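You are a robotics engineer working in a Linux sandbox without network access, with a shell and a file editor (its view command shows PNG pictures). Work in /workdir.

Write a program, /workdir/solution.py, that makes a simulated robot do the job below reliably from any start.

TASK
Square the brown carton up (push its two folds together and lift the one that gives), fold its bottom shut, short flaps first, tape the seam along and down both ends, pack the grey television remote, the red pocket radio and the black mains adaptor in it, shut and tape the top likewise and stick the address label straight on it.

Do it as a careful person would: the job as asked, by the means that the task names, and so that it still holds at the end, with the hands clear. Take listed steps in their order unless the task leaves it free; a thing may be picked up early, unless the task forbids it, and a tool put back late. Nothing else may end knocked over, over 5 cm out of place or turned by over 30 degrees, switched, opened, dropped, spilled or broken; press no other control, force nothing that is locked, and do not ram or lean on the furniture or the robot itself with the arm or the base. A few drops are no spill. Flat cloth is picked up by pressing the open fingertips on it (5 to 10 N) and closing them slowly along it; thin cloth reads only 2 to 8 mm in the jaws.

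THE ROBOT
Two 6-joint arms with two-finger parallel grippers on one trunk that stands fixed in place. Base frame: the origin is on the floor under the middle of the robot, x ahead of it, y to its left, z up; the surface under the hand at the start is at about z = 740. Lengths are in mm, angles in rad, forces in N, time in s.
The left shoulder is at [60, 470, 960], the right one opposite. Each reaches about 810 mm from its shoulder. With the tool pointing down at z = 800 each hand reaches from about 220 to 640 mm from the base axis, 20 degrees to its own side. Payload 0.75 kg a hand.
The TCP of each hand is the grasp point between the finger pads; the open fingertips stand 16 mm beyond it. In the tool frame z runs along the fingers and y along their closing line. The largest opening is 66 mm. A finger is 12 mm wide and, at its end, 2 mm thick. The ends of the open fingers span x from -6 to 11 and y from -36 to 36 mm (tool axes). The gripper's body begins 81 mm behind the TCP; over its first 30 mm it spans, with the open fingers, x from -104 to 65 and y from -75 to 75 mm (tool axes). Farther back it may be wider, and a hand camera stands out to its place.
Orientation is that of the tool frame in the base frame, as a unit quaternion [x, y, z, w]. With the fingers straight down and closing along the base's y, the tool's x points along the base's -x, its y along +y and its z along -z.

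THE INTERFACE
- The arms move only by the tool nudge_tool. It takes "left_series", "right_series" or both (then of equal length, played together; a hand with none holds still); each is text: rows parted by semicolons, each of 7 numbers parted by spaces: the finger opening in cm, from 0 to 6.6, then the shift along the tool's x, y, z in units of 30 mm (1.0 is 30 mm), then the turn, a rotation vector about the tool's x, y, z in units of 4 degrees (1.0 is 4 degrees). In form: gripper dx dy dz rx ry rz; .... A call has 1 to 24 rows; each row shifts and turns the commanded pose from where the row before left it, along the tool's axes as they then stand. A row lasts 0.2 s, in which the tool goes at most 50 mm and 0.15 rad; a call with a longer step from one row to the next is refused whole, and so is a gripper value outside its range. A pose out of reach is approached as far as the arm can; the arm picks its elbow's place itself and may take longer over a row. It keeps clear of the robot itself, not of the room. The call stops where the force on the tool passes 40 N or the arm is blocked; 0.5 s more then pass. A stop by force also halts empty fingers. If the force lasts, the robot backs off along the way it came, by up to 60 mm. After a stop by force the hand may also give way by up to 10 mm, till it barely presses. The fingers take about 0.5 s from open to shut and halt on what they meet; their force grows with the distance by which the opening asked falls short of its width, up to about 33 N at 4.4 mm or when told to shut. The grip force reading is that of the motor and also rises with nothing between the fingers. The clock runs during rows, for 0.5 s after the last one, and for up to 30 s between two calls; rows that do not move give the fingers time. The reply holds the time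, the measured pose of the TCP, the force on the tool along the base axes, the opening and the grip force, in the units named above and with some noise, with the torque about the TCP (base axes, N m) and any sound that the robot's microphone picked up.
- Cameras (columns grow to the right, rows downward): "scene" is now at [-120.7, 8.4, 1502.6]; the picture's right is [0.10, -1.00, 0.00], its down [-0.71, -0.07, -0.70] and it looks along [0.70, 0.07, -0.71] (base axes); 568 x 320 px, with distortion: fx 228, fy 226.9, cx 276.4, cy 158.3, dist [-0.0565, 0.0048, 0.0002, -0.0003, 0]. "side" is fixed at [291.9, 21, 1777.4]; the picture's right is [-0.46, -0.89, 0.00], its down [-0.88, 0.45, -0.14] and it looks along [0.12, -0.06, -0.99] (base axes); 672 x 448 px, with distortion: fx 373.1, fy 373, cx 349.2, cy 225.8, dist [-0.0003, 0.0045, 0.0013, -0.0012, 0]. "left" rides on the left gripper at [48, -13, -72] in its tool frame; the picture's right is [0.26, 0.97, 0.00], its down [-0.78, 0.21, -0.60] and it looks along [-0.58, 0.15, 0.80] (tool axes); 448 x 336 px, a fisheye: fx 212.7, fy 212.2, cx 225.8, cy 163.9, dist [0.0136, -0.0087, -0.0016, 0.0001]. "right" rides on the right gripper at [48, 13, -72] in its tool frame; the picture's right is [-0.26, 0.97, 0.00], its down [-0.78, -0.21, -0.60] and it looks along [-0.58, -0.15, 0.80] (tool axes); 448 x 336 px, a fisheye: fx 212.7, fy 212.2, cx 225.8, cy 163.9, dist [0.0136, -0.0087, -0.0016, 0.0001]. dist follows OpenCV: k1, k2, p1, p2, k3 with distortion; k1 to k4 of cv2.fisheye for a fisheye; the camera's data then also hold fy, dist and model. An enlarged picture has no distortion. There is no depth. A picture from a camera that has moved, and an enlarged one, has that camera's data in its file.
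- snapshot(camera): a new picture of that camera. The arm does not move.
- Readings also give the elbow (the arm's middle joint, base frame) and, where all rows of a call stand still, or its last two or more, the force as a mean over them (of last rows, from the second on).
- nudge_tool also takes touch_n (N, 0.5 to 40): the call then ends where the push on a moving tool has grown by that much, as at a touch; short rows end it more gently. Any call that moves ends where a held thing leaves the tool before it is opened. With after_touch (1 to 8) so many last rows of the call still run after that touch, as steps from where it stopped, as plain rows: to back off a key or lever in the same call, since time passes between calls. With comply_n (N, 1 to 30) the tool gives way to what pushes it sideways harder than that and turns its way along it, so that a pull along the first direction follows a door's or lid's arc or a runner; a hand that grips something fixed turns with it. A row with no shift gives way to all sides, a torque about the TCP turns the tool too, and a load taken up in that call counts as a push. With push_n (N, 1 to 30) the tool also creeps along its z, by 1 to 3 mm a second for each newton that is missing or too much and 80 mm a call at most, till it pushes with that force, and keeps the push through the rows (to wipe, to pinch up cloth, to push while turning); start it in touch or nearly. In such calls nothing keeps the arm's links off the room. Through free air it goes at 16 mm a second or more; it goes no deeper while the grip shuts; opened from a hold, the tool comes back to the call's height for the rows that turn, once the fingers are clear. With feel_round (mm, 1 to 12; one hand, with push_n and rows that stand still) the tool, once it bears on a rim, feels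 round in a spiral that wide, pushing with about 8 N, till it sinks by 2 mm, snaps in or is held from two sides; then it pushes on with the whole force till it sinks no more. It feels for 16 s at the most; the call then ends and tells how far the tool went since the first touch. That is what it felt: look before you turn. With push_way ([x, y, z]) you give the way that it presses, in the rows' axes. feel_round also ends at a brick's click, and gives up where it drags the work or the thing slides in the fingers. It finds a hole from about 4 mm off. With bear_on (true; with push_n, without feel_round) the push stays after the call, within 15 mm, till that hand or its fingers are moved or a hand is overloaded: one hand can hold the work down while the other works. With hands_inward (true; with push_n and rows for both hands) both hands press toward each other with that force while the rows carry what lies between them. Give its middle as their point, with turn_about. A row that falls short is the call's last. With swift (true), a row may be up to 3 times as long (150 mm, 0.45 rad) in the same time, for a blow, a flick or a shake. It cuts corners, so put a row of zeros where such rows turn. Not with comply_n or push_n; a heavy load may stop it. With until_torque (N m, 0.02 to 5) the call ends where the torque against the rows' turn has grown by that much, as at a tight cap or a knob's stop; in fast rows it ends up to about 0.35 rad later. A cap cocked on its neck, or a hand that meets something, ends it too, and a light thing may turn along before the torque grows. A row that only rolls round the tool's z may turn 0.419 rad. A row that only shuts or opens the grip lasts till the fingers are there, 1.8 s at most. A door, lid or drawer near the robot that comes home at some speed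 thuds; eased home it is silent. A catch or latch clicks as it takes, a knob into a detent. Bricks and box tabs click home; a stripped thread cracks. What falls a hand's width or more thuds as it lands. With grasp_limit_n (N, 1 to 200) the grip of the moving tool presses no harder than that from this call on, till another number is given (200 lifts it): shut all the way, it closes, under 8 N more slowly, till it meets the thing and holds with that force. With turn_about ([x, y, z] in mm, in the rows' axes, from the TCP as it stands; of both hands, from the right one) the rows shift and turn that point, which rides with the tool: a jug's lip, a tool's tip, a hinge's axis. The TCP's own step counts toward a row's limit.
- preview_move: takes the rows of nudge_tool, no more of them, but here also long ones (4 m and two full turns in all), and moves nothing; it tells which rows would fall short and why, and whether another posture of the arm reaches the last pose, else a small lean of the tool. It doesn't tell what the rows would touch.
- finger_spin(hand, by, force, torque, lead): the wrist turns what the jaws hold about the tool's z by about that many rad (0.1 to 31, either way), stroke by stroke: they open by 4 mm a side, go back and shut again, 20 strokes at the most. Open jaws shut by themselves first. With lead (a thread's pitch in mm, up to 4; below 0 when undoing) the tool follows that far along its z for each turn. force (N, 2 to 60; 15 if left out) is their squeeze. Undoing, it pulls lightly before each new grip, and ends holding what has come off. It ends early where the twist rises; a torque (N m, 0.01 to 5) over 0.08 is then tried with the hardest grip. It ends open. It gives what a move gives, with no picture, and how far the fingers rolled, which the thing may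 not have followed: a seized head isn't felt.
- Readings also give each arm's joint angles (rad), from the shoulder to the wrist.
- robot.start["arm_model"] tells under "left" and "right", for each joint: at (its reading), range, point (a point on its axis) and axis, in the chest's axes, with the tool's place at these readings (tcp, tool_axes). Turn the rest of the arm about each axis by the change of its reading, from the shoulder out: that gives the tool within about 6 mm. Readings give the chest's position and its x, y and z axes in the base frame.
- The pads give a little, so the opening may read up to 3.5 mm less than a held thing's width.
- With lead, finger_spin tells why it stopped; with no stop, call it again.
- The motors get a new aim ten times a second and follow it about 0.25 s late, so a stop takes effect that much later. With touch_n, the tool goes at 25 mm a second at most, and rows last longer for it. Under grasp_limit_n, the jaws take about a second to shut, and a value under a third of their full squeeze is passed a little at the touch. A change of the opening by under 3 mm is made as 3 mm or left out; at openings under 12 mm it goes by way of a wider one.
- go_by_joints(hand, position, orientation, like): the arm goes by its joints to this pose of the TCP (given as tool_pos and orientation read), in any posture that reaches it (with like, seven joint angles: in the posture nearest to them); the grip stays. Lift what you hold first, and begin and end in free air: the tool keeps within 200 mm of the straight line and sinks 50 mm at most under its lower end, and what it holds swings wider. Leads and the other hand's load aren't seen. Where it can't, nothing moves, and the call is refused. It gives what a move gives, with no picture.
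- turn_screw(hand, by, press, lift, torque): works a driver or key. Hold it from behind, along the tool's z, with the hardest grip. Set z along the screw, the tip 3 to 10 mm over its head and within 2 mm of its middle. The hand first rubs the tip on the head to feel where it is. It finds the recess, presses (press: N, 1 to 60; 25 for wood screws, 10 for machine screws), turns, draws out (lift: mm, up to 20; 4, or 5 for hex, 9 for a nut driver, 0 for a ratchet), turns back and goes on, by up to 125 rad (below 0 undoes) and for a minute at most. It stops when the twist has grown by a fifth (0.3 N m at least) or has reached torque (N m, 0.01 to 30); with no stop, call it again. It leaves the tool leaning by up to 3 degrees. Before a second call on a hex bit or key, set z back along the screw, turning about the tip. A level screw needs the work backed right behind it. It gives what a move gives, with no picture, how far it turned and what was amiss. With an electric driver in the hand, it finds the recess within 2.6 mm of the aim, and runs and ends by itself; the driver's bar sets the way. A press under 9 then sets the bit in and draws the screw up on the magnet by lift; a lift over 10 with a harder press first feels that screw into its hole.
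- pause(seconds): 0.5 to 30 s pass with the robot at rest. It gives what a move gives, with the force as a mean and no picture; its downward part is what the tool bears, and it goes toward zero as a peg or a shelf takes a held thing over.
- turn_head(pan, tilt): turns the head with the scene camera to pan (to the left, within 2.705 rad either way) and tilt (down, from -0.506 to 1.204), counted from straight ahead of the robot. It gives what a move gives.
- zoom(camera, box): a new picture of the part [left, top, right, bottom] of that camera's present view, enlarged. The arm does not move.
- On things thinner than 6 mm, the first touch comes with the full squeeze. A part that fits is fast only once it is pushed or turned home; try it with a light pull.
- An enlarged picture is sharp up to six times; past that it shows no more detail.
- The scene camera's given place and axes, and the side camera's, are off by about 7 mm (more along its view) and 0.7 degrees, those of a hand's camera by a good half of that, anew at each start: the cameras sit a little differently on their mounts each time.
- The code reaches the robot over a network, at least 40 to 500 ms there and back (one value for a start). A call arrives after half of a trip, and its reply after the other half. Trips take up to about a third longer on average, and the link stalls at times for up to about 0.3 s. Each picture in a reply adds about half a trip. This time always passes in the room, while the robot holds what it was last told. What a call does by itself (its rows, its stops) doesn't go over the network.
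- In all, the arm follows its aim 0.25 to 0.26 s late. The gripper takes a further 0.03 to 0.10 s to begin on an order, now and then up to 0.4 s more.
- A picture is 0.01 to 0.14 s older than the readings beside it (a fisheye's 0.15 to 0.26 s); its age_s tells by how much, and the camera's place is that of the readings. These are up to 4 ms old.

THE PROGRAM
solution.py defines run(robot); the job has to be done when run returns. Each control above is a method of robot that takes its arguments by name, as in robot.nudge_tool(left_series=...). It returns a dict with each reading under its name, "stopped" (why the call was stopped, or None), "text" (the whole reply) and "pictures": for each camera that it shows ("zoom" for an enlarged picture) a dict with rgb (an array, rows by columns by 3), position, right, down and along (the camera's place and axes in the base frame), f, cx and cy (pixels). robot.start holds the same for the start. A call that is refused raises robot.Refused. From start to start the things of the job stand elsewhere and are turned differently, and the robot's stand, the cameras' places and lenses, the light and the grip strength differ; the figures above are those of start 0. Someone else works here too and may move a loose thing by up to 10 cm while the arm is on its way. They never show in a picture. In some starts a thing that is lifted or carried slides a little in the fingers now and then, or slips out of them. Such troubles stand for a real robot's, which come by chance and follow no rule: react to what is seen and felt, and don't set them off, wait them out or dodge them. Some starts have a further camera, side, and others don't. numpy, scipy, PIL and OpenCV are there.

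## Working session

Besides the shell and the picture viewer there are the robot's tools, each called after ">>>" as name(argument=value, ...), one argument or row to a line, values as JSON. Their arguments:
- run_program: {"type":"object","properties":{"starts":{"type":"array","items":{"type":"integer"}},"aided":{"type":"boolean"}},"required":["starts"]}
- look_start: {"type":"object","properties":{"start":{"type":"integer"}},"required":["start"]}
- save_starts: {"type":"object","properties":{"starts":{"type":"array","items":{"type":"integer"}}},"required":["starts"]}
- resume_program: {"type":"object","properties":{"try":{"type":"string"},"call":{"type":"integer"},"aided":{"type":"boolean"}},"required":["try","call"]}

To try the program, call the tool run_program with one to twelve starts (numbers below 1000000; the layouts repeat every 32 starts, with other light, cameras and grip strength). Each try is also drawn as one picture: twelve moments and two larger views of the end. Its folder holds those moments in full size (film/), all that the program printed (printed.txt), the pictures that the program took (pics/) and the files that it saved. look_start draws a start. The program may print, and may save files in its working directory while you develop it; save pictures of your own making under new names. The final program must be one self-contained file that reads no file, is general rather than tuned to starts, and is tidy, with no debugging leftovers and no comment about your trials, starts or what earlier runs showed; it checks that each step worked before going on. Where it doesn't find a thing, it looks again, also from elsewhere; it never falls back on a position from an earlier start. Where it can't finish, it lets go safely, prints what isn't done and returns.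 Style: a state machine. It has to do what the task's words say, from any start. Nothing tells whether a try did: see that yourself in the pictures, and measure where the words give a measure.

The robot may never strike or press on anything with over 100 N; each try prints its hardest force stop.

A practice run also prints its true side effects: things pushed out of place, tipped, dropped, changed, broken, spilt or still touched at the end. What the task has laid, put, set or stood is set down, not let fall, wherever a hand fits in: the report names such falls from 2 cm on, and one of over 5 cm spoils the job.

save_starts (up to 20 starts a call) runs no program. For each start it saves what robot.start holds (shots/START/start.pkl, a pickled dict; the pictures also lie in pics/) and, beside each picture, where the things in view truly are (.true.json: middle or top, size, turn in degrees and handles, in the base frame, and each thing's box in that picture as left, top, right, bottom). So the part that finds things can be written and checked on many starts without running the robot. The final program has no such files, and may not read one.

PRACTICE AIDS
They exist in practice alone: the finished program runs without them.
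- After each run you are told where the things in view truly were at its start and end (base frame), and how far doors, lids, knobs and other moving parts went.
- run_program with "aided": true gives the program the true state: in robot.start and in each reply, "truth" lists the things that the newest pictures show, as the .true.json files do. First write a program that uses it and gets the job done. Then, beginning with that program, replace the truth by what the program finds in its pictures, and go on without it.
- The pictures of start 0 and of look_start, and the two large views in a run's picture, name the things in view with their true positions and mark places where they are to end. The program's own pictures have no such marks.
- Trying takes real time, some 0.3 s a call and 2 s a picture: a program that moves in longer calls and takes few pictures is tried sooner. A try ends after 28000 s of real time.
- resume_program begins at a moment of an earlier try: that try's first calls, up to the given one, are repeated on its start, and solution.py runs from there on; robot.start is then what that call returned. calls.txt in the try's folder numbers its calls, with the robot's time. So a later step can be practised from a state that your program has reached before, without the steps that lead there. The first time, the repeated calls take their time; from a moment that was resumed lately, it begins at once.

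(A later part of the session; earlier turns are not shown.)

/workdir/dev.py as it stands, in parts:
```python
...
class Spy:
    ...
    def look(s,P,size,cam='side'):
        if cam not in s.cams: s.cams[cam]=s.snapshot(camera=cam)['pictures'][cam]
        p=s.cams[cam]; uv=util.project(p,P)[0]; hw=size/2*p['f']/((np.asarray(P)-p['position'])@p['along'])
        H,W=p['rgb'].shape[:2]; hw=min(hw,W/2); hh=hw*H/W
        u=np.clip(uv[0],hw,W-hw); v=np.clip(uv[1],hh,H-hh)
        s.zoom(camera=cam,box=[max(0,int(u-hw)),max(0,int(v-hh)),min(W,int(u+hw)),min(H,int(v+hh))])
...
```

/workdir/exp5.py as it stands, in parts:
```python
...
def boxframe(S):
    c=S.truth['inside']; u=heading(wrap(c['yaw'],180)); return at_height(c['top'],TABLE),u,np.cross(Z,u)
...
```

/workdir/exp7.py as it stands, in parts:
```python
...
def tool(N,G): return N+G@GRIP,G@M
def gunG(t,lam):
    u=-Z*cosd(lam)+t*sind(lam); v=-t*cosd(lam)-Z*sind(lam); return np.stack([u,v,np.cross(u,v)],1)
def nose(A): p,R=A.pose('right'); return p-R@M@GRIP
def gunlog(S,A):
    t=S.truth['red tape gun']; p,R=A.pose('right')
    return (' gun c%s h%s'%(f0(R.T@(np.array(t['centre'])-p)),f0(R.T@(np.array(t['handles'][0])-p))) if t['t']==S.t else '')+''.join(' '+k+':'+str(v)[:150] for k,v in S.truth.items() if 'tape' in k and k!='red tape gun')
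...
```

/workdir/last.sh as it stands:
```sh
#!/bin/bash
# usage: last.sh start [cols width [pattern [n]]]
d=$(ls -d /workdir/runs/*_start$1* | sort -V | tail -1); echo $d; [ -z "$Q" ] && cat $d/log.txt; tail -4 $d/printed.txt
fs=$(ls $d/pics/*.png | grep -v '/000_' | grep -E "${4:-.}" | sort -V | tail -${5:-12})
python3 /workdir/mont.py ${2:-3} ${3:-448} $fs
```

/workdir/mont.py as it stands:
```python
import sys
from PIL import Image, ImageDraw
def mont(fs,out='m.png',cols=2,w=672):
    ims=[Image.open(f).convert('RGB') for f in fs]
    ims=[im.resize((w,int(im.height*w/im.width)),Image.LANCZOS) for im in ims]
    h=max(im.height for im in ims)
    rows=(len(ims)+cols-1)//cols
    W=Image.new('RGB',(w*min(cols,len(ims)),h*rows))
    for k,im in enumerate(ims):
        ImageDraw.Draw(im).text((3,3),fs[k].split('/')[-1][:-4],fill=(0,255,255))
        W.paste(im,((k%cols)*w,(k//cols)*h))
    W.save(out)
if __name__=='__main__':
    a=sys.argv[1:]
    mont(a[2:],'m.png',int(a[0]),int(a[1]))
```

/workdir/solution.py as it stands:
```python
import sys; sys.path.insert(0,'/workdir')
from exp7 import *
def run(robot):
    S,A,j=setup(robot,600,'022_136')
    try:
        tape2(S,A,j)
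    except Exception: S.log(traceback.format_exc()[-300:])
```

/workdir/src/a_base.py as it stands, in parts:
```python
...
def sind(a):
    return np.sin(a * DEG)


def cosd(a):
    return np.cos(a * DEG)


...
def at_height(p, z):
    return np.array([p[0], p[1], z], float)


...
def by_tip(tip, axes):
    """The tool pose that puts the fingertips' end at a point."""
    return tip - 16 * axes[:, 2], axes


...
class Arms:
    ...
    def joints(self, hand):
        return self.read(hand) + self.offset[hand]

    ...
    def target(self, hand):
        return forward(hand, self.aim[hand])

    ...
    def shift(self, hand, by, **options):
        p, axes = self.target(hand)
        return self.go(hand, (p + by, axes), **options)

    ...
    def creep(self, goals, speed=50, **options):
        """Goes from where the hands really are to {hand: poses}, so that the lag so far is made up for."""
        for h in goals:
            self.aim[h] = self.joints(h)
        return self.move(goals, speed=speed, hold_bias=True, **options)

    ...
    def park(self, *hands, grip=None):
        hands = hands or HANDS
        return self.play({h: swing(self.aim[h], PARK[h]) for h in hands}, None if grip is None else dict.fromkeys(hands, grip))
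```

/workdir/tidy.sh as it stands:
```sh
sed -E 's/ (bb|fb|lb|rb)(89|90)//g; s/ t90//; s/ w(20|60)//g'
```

```bash
cd /workdir && ./last.sh 13 3 448 . 9 | sh tidy.sh
```

```text
/workdir/runs/023_start13
     #137 heard: snap, rip
['heard: snap, rip', 'stops so far: 1, the hardest at 40 N']
#137 pushed n[-40 7 7] gun c[-44 17 -5] h[49 1 -1] |L[293 -190 911] e[-9 -7 4] F[1 0 8] |R[460 -144 1098] e[-3 -1 7] F[15 2 5] || in[356 -176 901] y3 sq92
#139 leftup n[-39 11 7] gun c[-45 17 -6] h[49 1 -1] |L[304 -181 950] e[2 2 -26] F[-6 16 -7] |R[459 -144 1098] e[-4 -1 7] F[14 2 12] || in[356 -175 901] y3 sq92
#142 repin n[-39 11 6] gun c[-44 16 -6] h[50 0 -1] |L[337 -126 918] e[4 -1 12] F[7 -15 2] |R[459 -144 1098] e[-4 -2 7] F[9 1 13] || in[356 -175 901] y3 sq92
     #143 heard: rip
['heard: rip', 'stops so far: 1, the hardest at 40 N']
#143 mid n[-4 14 7] gun c[-44 15 -7] h[50 -0 -2] |L[337 -125 916] e[4 0 10] F[6 -13 1] |R[361 -150 1110] e[-4 -3 8] F[13 2 15] || in[356 -175 901] y3 sq92
     #144 heard: rip, rip
#144 along n[37 12 4] gun c[-43 18 -9] h[50 -4 -4] |L[334 -127 917] e[1 -2 11] F[7 -16 2] |R[246 -156 1093] e[-3 -2 -4] F[11 2 10] w21 || in[356 -175 901] y3 sq92
     #145 heard: rip
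#145 end n[80 -2 -24] gun c[-42 25 -10] h[45 -14 -10] |L[314 -133 913] e[-19 -8 7] F[-8 -1 -1] w61 |R[136 -163 1019] e[28 -2 -41] F[18 -9 14] w25 || in[356 -175 901] y3 sq92
     #147 heard: rip
#147 corner n[84 2 -38] gun c[-42 29 -10] h[42 -15 -11] |L[315 -131 911] e[-18 -6 5] F[-8 1 -3] |R[117 -161 986] e[36 2 -50] F[16 -7 15] w26 || in[356 -175 901] y3 sq92
     #148 heard: rip
#148 corner2 n[65 -1 -40] gun c[-42 29 -9] h[42 -15 -11] |L[316 -131 912] e[-17 -6 6] F[0 -2 0] |R[129 -162 975] e[48 0 -46] F[-7 -6 7] w26 || in[356 -175 901] y3 sq92
     #149 heard: rip
#149 down n[49 -1 -42] gun c[-42 29 -9] h[42 -16 -10] |L[316 -131 912] e[-17 -6 6] F[-0 -1 1] |R[142 -162 968] e[61 1 -43] F[-8 -4 7] w26 || in[356 -175 901] y3 sq92
     #151 heard: rip
#151 tilt n[19 -1 -36] gun c[-42 30 -8] h[42 -16 -9] |L[316 -131 912] e[-17 -6 6] F[1 -1 1] |R[198 -166 1008] e[73 -6 -38] F[-7 -1 5] w26 || in[356 -175 901] y3 sq92
     #152 heard: rip / STOP stopped in row 5 (right hand): the arm was blocked; the commanded pose is now the measured
#152 tilt2 n[-3 -0 -31] gun c[-43 30 -7] h[41 -15 -9] |L[316 -131 912] e[-17 -6 6] F[1 -5 1] |R[236 -167 1029] e[0 0 0] F[6 1 3] w26 || in[356 -175 901] y3 sq92
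     #154 heard: rip
#154 away n[38 1 -31] gun c[-43 30 -8] h[40 -15 -10] |L[316 -131 912] e[-17 -6 6] F[0 -3 0] |R[195 -168 1029] e[-1 1 -0] F[12 4 -7] w26 || in[356 -175 901] y3 sq92
     #155 heard: rip
#155 rise n[46 -3 60] gun c[-54 13 -7] h[39 -4 -11] |L[316 -131 912] e[-17 -6 6] F[0 -3 0] |R[196 -169 1127] e[0 0 -12] F[1 2 -14] || in[356 -175 901] y3 sq92
#158 clear n[44 -3 65] gun c[-54 14 -7] h[39 -3 -11] |L[337 392 1045] e[9 -10 -10] F[12 -5 4] |R[197 -169 1130] e[1 0 -8] F[4 3 -8] || in[356 -175 901] y3 sq92
```

View /workdir/m.png

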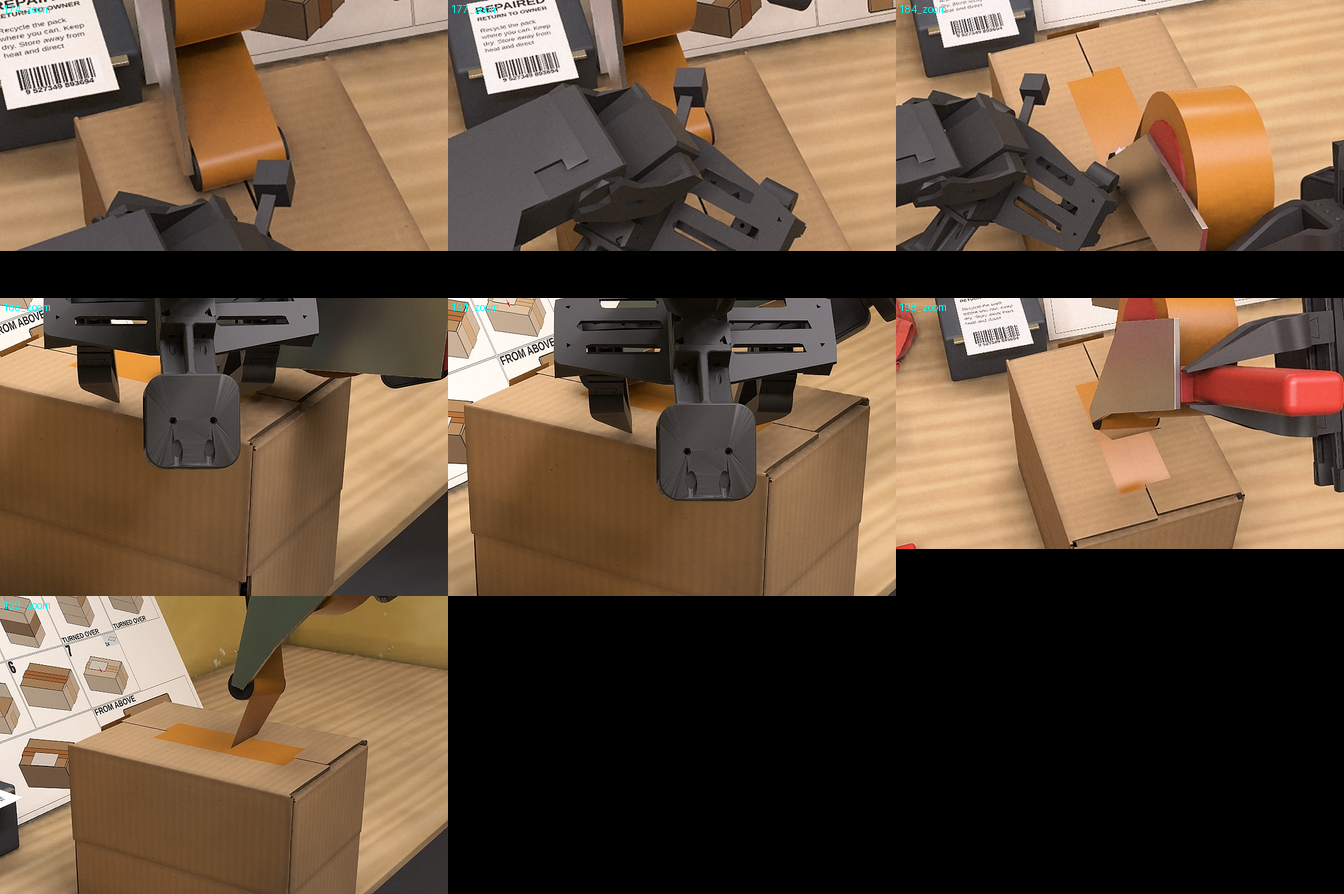

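```bash
cd /workdir && cat >> exp7.py <<'E'
def tape3(S,A,j,top=911,wall=52,p=8):
    B,u,v=boxframe(S); T=at_height(B,top); t=-u; L=113.5
    def rel(): n=nose(A)-T; return np.array([n@t,n@v,n[2]])
    def rep(tag,h=['right']): S.rep('%s n%s'%(tag,f0(rel()))+gunlog(S,A),h)
    def to(tag,*pts,loop=True,speed=50):
        g=[tool(T+s*t+z*Z,gunG(t,lam)) for s,z,lam in pts]
        A.creep({'right':g},speed=speed,spin=25) if loop else A.go('right',*g,speed=speed,spin=25,hold_bias=True)
        rep(tag)
    e=12-p; ez=e-4
    A.go('right',tool(T-(L+40)*t+70*Z,gunG(t,18))); to('beside',(-L-35,-wall-10,18)); to('near',(-L-22,-wall,18)); to('near',(-L-17,-wall,18))
    to('touch',(-L-e,-wall,18)); to('up',(-L-e,-30,18)); to('up2',(-L-e,-8,18)); to('corner',(-L-e,ez-2,18),(-L+8,ez,18)); to('top',(-L+25,ez,18)); to('top2',(-L+50,ez,18))
    to('along',(-40,ez,12),loop=False)
    q,R=A.target('left'); A.go('left',(q+70*Z,R)); rep('leftup',HANDS)
    A.go('left',by_tip(T+62*v-40*t+50*Z,R),grip=20); A.creep({'left':[by_tip(T+62*v-40*t+4*Z,R)]}); A.creep({'left':[by_tip(T+62*v-40*t-8*Z,R)]}); rep('repin',HANDS)
    to('mid',(10,ez,-10),loop=False); to('along',(50,ez,-30),loop=False); to('along',(80,ez,-45)); to('end',(L-8,ez,-55)); S.look(T,350,'scene')
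    to('corner',(L+e,ez-4,-60)); to('corner2',(L+e,-20,-60)); to('down',(L+e,-wall,-60)); S.look(nose(A),300)
    for lam in (-45,-35,-25): to('tilt',(L+e+max(0,25*sind(lam+90)-11*cosd(lam+90)-12),-wall,lam))
    S.look(nose(A),300)
    A.shift('right',40*t,speed=50); rep('away'); A.shift('right',110*Z); rep('rise'); A.shift('left',90*Z); A.park('left'); rep('clear'); S.look(T,400,'scene'); S.look(T,400)
E
sed -i "s/'022_136'/'gun'/; s/tape2/tape3/" solution.py
```

```text
(no output)
```

>>> resume_program(
  try="021_start13",
  call=126,
  aided=true,
)

```text
start 13: the program ran to its end; ended at 251 s after 35 calls; force stops 0; side effects: parcel gun is still touched; picture: runs/024_start13/film.png
truly, at the start (base frame, mm): brown carton middle [383.0, -131.0, 742.0], turned -88.0 degrees; grey television remote middle [367.0, 111.0, 750.0], turned -88.0 degrees; brown carton inside top [343.0, -132.0, 818.0], turned -88.0 degrees; red pocket radio middle [323.0, 44.0, 754.0], turned 89.0 degrees; black mains adaptor middle [545.0, 80.0, 755.0], turned -90.0 degrees; address label middle [629.0, -100.0, 815.0], turned -90.0 degrees; brown carton back wall middle [388.0, -280.0, 751.0], turned to 178.0 degrees (shut 90.0, open 0.0); brown carton back bottom flap middle [304.0, -283.0, 751.0], turned to 0.0 degrees (shut 90.0, open 0.0); brown carton front bottom flap middle [299.0, -133.0, 742.0], turned to 0.0 degrees (shut 90.0, open 0.0); brown carton left wall middle [381.0, -96.0, 748.0], turned to 2.0 degrees (shut 90.0, open 0.0); brown carton back top flap middle [471.0, -278.0, 751.0], turned to 0.0 degrees (shut 90.0, open 0.0); brown carton right bottom flap middle [309.0, -318.0, 744.0], turned to -0.0 degrees (shut 90.0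, open 0.0); brown carton left bottom flap middle [302.0, -98.0, 748.0], turned to 0.0 degrees (shut 90.0, open 0.0); brown carton front top flap middle [466.0, -128.0, 742.0], turned to 0.0 degrees (shut 90.0, open 0.0); brown carton left top flap middle [461.0, -93.0, 748.0], turned to 0.0 degrees (shut 90.0, open 0.0); label feeder middle [655.0, -100.0, 777.0], turned -90.0 degrees
truly, at the end (base frame, mm): brown carton middle [350.0, -100.0, 861.0], turned -178.0 degrees; grey television remote middle [367.0, 111.0, 750.0], turned -88.0 degrees; brown carton inside top [353.0, -177.0, 901.0], turned -178.0 degrees; red pocket radio middle [319.0, 57.0, 754.0], turned 92.0 degrees; black mains adaptor middle [545.0, 80.0, 755.0], turned -90.0 degrees; address label middle [629.0, -100.0, 815.0], turned -90.0 degrees; red tape gun middle [178.0, -179.0, 1110.0], turned 14.0 degrees; brown carton right bottom flap middle [281.0, -179.0, 903.0], turned to 89.9 degrees (shut 90.0, open 0.0); brown carton right wall middle [243.0, -182.0, 861.0], turned to 90.9 degrees (shut 90.0, open 0.0); brown carton front bottom flap middle [352.0, -138.0, 907.0], turned to 90.2 degrees (shut 90.0, open 0.0); brown carton back bottom flap middle [358.0, -215.0, 907.0], turned to 89.7 degrees (shut 90.0, open 0.0); brown carton back wall middle [359.0, -254.0, 861.0], turned to 89.1 degrees (shut 90.0, open 0.0); brown carton right top flap middle [243.0, -181.0, 782.0], turned to 0.1 degrees (shut 90.0, open 0.0); brown carton left bottom flap middle [428.0, -174.0, 903.0], turned to 89.9 degrees (shut 90.0, open 0.0); brown carton front top flap middle [350.0, -100.0, 778.0], turned to -0.4 degrees (shut 90.0, open 0.0); brown carton back top flap middle [359.0, -253.0, 778.0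], turned to 1.1 degrees (shut 90.0, open 0.0)
truly, parts that move: brown carton back wall turns from 90 (shut) to 0 (open) degrees: 178 at the start, 88.5 to 178 on the way, 89.1 at the end; brown carton back bottom flap turns from 90 (shut) to 0 (open) degrees: 0 at the start, 0 to 89.8 on the way, 89.7 at the end; brown carton front bottom flap turns from 90 (shut) to 0 (open) degrees: 0 at the start, 0 to 90.3 on the way, 90.2 at the end; brown carton left wall turns from 90 (shut) to 0 (open) degrees: 2 at the start, 2 to 91 on the way, 90.9 at the end; brown carton back top flap turns from 90 (shut) to 0 (open) degrees: 0 at the start, 0 to 1.1 on the way, 1.1 at the end; brown carton right bottom flap turns from 90 (shut) to 0 (open) degrees: -0 at the start, -0 to 90 on the way, 89.9 at the end; brown carton left bottom flap turns from 90 (shut) to 0 (open) degrees: 0 at the start, 0 to 90 on the way, 89.9 at the end; brown carton front top flap turns from 90 (shut) to 0 (open) degrees: 0 at the start, -0.7 to 0.5 on the way, -0.4 at the end
```

```bash
cd /workdir && ./last.sh 13 3 448 zoom 6 | sh tidy.sh
```

```text
/workdir/runs/024_start13
#128 beside n[-154 -1 -60] gun c[-43 17 -3] h[50 1 1] |R[598 -134 1020] e[3 2 3] F[6 1 1] || in[358 -174 901] y3 sq92
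#129 near n[-130 1 -75] gun c[-43 17 -3] h[50 1 1] |R[584 -135 1000] e[2 1 -27] F[29 5 -10] || in[358 -174 901] y3 sq92
#130 near n[-130 0 -51] gun c[-44 18 -4] h[50 0 1] |R[576 -137 1028] e[-1 -0 1] F[27 7 -9] || in[358 -174 901] y3 sq92
#131 touch n[-126 -2 -53] gun c[-44 18 -3] h[50 1 0] |R[566 -139 1030] e[1 -2 3] F[28 5 -7] || in[358 -175 901] y3 sq92
     #132 heard: rip
#132 up n[-122 -1 -36] gun c[-43 18 -4] h[50 -1 1] |R[566 -139 1045] e[1 -2 -4] F[11 2 -12] || in[356 -176 902] y3 sq92
     #133 heard: rip
#133 up2 n[-118 -2 -11] gun c[-44 19 -3] h[50 -1 0] |R[566 -139 1068] e[1 -2 -3] F[5 1 -12] || in[354 -177 903] y2 sq92
#134 corner n[-94 3 11] gun c[-44 17 -4] h[49 1 0] |R[550 -133 1085] e[-2 4 5] F[26 6 -6] || in[353 -177 901] y2 sq91 bb88
#135 top n[-86 2 8] gun c[-45 18 -4] h[49 1 0] |R[533 -138 1088] e[-2 1 8] F[23 5 -3] || in[353 -177 901] y2 sq91
     #136 heard: rip
#136 top2 n[-63 2 8] gun c[-45 17 -5] h[49 0 -0] |R[510 -140 1087] e[0 -0 8] F[20 4 -1] || in[353 -177 901] y2 sq91
     #137 heard: rip
#137 along n[-39 1 7] gun c[-44 17 -5] h[49 0 -1] |R[467 -143 1096] e[-2 -1 8] F[17 3 0] || in[353 -177 901] y2 sq91
#138 leftup n[-39 1 7] gun c[-44 17 -4] h[50 0 -1] |L[302 -180 943] e[0 2 -33] F[-4 10 -7] |R[467 -143 1096] e[-2 -1 8] F[16 4 -1] || in[353 -176 901] y2 sq91
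#141 repin n[-38 2 7] gun c[-44 18 -5] h[49 1 -1] |L[397 -112 918] e[3 -1 15] F[8 -14 2] |R[466 -143 1096] e[-3 -1 8] F[14 4 -2] || in[353 -176 901] y2 sq91
     #142 heard: rip, rip
#142 mid n[7 -1 8] gun c[-45 16 -6] h[49 -0 -4] |R[345 -151 1111] e[-2 -3 8] F[14 2 -2] || in[353 -176 901] y2 sq91
     #143 heard: rip
#143 along n[47 1 9] gun c[-45 16 -8] h[49 -1 -6] |R[240 -155 1098] e[-3 -1 7] F[14 4 -3] || in[353 -176 901] y2 sq91
     #144 heard: rip
#144 along n[73 -1 10] gun c[-44 15 -9] h[49 -2 -7] |R[168 -161 1073] e[0 -3 4] F[11 4 0] || in[353 -176 901] y2 sq91
     #145 heard: rip
#145 end n[104 4 8] gun c[-43 16 -10] h[50 -3 -7] |R[114 -158 1051] e[-3 2 4] F[9 7 2] || in[349 -176 903] y2 sq91
#147 corner n[115 -0 3] gun c[-42 17 -10] h[50 -4 -9] |R[94 -164 1035] e[1 -2 5] F[0 -0 16] w21 || in[348 -176 904] y2 sq91
#148 corner2 n[115 2 -14] gun c[-42 22 -9] h[48 -9 -10] |R[93 -162 1017] e[-1 0 2] F[-0 -2 18] w23 || in[353 -176 901] y2 sq91
     #149 heard: rip
#149 down n[115 4 -44] gun c[-40 30 -7] h[42 -17 -13] |R[91 -160 985] e[-2 2 2] F[3 2 21] w27 || in[353 -176 901] y2 sq91
     #151 STOP stopped in row 3 (right hand): the arm was blocked; the commanded pose is now the measured
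#151 tilt n[110 1 -43] gun c[-41 31 -6] h[41 -16 -13] |R[95 -162 985] e[0 0 0] F[3 0 9] w27 || in[353 -177 901] y2 sq91
     #152 STOP stopped in row 8 (right hand): the arm was blocked; the commanded pose is now the measured
#152 tilt n[94 5 -31] gun c[-43 31 -5] h[41 -14 -13] |R[146 -160 1031] e[0 0 0] F[4 1 5] w26 || in[353 -177 901] y2 sq91
     #153 heard: snap / STOP stopped in row 5 (right hand): the arm was blocked; the commanded pose is now the measured
#153 tilt n[88 6 -27] gun c[-44 31 -5] h[39 -15 -12] |R[167 -159 1046] e[0 0 0] F[4 2 5] w26 || in[353 -177 901] y2 sq91
#155 away n[127 8 -27] gun c[-43 30 -6] h[40 -14 -13] |R[126 -159 1046] e[-1 2 -0] F[10 7 -3] w26 || in[353 -177 901] y2 sq91
#156 rise n[134 1 61] gun c[-54 14 -4] h[39 -1 -13] |R[131 -162 1140] e[4 -1 -16] F[1 3 -13] || in[353 -177 901] y2 sq91
#159 clear n[131 2 67] gun c[-55 13 -5] h[39 -1 -13] |R[131 -162 1144] e[5 -1 -11] F[4 3 -8] || in[353 -177 901] y2 sq91
```

View /workdir/m.png

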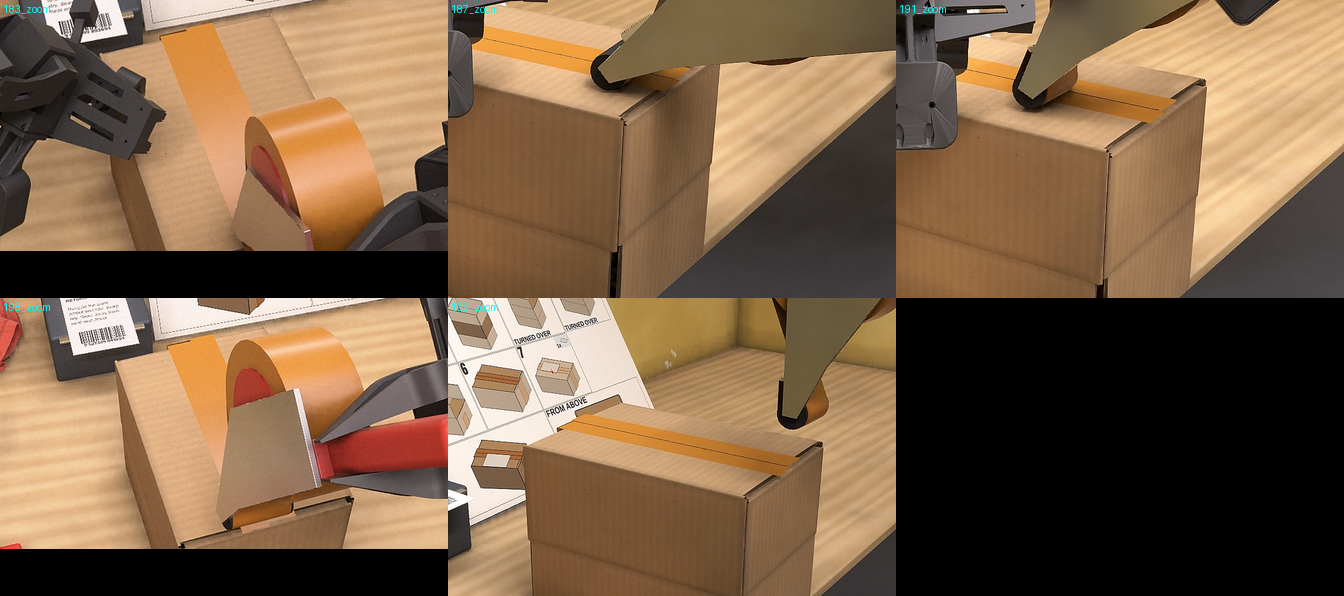

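```bash
cd /workdir && cat >> exp7.py <<'E'
def tape4(S,A,j,top=911,wall=55,p=8):
    B,u,v=boxframe(S); T=at_height(B,top); t=-u; L=113.5
    def rel(): n=nose(A)-T; return np.array([n@t,n@v,n[2]])
    def rep(tag,h=['right']): S.rep('%s n%s'%(tag,f0(rel()))+gunlog(S,A),h)
    def to(tag,*pts,loop=True,speed=50):
        g=[tool(T+s*t+z*Z,gunG(t,lam)) for s,z,lam in pts]
        A.creep({'right':g},speed=speed,spin=25) if loop else A.go('right',*g,speed=speed,spin=25,hold_bias=True)
        rep(tag)
    to('end',(L-5,3,-50),loop=False)
    for extra in (10,18,26):
        to('out',(L+extra,-2,-52),loop=False)
        if rel()[2]<1: break
    s=rel()[0]
    to('drop',(s-2,-15,-52)); to('in',(L+5,-22,-52)); to('down',(L+5,-40,-52)); to('down',(L+5,-wall,-52),loop=False); S.look(nose(A),300); S.log(f2(A.joints('right')))
    for lam in (-42,-32,-22,-12):
        to('tilt',(L+5+max(0,25*sind(lam+90)-11*cosd(lam+90)-12),-wall,lam),loop=False)
        if 'snap' in A.reply['text']: break
    S.look(nose(A),300)
    A.shift('right',40*t,speed=50); rep('away'); S.look(nose(A),300); A.shift('right',110*Z); rep('rise'); A.shift('left',90*Z); A.park('left'); rep('clear'); S.look(T,400)
E
sed -i "s/'gun'/'024_144'/; s/tape3/tape4/" solution.py
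```

```text
(no output)
```

>>> resume_program(
  try="024_start13",
  call=144,
  aided=true,
)

```text
start 13: the program ran to its end; ended at 253 s after 19 calls; force stops 0; side effects: parcel gun is still touched; picture: runs/025_start13/film.png
truly, at the start (base frame, mm): brown carton middle [383.0, -131.0, 742.0], turned -88.0 degrees; grey television remote middle [367.0, 111.0, 750.0], turned -88.0 degrees; brown carton inside top [343.0, -132.0, 818.0], turned -88.0 degrees; red pocket radio middle [323.0, 44.0, 754.0], turned 89.0 degrees; black mains adaptor middle [545.0, 80.0, 755.0], turned -90.0 degrees; address label middle [629.0, -100.0, 815.0], turned -90.0 degrees; brown carton back wall middle [388.0, -280.0, 751.0], turned to 178.0 degrees (shut 90.0, open 0.0); brown carton back bottom flap middle [304.0, -283.0, 751.0], turned to 0.0 degrees (shut 90.0, open 0.0); brown carton front bottom flap middle [299.0, -133.0, 742.0], turned to 0.0 degrees (shut 90.0, open 0.0); brown carton left wall middle [381.0, -96.0, 748.0], turned to 2.0 degrees (shut 90.0, open 0.0); brown carton back top flap middle [471.0, -278.0, 751.0], turned to 0.0 degrees (shut 90.0, open 0.0); brown carton right bottom flap middle [309.0, -318.0, 744.0], turned to -0.0 degrees (shut 90.0, open 0.0); brown carton left bottom flap middle [302.0, -98.0, 748.0], turned to 0.0 degrees (shut 90.0, open 0.0); brown carton front top flap middle [466.0, -128.0, 742.0], turned to 0.0 degrees (shut 90.0, open 0.0); brown carton left top flap middle [461.0, -93.0, 748.0], turned to 0.0 degrees (shut 90.0, open 0.0); label feeder middle [655.0, -100.0, 777.0], turned -90.0 degrees
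truly, at the end (base frame, mm): brown carton middle [375.0, -99.0, 861.0], turned -179.0 degrees; grey television remote middle [367.0, 111.0, 750.0], turned -88.0 degrees; brown carton inside top [377.0, -176.0, 901.0], turned -179.0 degrees; red pocket radio middle [319.0, 57.0, 754.0], turned 92.0 degrees; black mains adaptor middle [545.0, 80.0, 755.0], turned -90.0 degrees; address label middle [629.0, -100.0, 815.0], turned -90.0 degrees; red tape gun middle [202.0, -180.0, 1110.0], turned -8.0 degrees; brown carton right bottom flap middle [305.0, -177.0, 903.0], turned to 89.9 degrees (shut 90.0, open 0.0); brown carton right wall middle [267.0, -179.0, 861.0], turned to 90.9 degrees (shut 90.0, open 0.0); brown carton front bottom flap middle [376.0, -137.0, 907.0], turned to 90.2 degrees (shut 90.0, open 0.0); brown carton back bottom flap middle [381.0, -215.0, 907.0], turned to 89.6 degrees (shut 90.0, open 0.0); brown carton back wall middle [382.0, -253.0, 861.0], turned to 89.1 degrees (shut 90.0, open 0.0); brown carton left bottom flap middle [452.0, -175.0, 903.0], turned to 89.9 degrees (shut 90.0, open 0.0); brown carton right top flap middle [267.0, -179.0, 782.0], turned to 0.1 degrees (shut 90.0, open 0.0); brown carton left wall middle [490.0, -174.0, 861.0], turned to 90.9 degrees (shut 90.0, open 0.0); brown carton front top flap middle [375.0, -99.0, 778.0], turned to -0.1 degrees (shut 90.0, open 0.0)
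truly, parts that move: brown carton back wall turns from 90 (shut) to 0 (open) degrees: 178 at the start, 88.5 to 178 on the way, 89.1 at the end; brown carton back bottom flap turns from 90 (shut) to 0 (open) degrees: 0 at the start, 0 to 89.7 on the way, 89.6 at the end; brown carton front bottom flap turns from 90 (shut) to 0 (open) degrees: 0 at the start, 0 to 90.3 on the way, 90.2 at the end; brown carton left wall turns from 90 (shut) to 0 (open) degrees: 2 at the start, 2 to 90.9 on the way, 90.9 at the end; brown carton back top flap turns from 90 (shut) to 0 (open) degrees: 0 at the start, 0 to 0 on the way, 0 at the end; brown carton right bottom flap turns from 90 (shut) to 0 (open) degrees: -0 at the start, -0 to 90 on the way, 89.9 at the end; brown carton left bottom flap turns from 90 (shut) to 0 (open) degrees: 0 at the start, 0 to 90 on the way, 89.9 at the end; brown carton front top flap turns from 90 (shut) to 0 (open) degrees: 0 at the start, -0.7 to 0.5 on the way, -0.1 at the end
```

```bash
cd /workdir && ./last.sh 13 4 336 zoom 4 | sh tidy.sh
```

```text
/workdir/runs/025_start13
     #145 heard: rip
#145 end n[106 1 9] gun c[-44 15 -10] h[49 -2 -8] |R[120 -159 1064] e[-2 -1 3] F[9 8 -2] || in[353 -176 901] y2 sq91
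#146 out n[123 -3 -4] gun c[-44 14 -10] h[50 -2 -8] |R[103 -161 1050] e[1 -2 -1] F[12 11 -7] || in[355 -176 901] y2 sq91
#147 drop n[121 -1 -10] gun c[-44 14 -10] h[49 -2 -8] |R[104 -160 1043] e[-0 -1 4] F[2 -2 6] || in[355 -176 901] y2 sq91
#148 in n[120 2 -22] gun c[-44 15 -10] h[49 -1 -8] |R[105 -158 1032] e[-2 1 -0] F[-4 2 6] || in[355 -176 901] y2 sq91
#149 down n[119 -0 -39] gun c[-44 14 -10] h[50 -2 -9] |R[106 -160 1014] e[-1 -1 1] F[-0 2 7] || in[355 -176 901] y2 sq91
#150 down n[120 1 -55] gun c[-44 15 -10] h[49 -2 -9] |R[106 -159 1000] e[-1 -0 1] F[2 2 8] || in[355 -176 901] y2 sq91
[1.06 -0.29 2.95 2.54 1.17 -0.64]
#152 tilt n[124 -7 -67] gun c[-45 15 -9] h[49 -1 -8] |R[131 -162 1007] e[-2 -4 -11] F[-2 1 -16] || in[355 -176 901] y2 sq91
#153 tilt n[129 -6 -65] gun c[-45 15 -9] h[49 -1 -7] |R[156 -160 1024] e[-4 -3 -9] F[-3 -1 -14] || in[357 -176 901] y2 sq91
#154 tilt n[130 -6 -61] gun c[-45 16 -9] h[49 -1 -7] |R[184 -161 1037] e[-3 -5 -6] F[-12 -4 -2] || in[365 -176 901] y2 sq91
#155 tilt n[133 -5 -60] gun c[-44 16 -8] h[49 -1 -6] |R[214 -159 1042] e[-4 -4 -5] F[-12 -3 -1] || in[377 -176 901] y1 sq91
     #157 heard: snap
#157 away n[171 -0 -60] gun c[-45 16 -9] h[49 -1 -7] |R[178 -155 1042] e[1 1 -5] F[13 5 -9] || in[377 -176 901] y1 sq91
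#159 rise n[175 -3 45] gun c[-44 16 -8] h[49 -0 -6] |R[176 -156 1146] e[-1 0 -10] F[2 2 -13] || in[377 -176 901] y1 sq91
#162 clear n[172 -2 49] gun c[-45 15 -7] h[49 -1 -6] |R[177 -156 1151] e[-0 -0 -6] F[4 3 -8] || in[377 -176 901] y1 sq91
```

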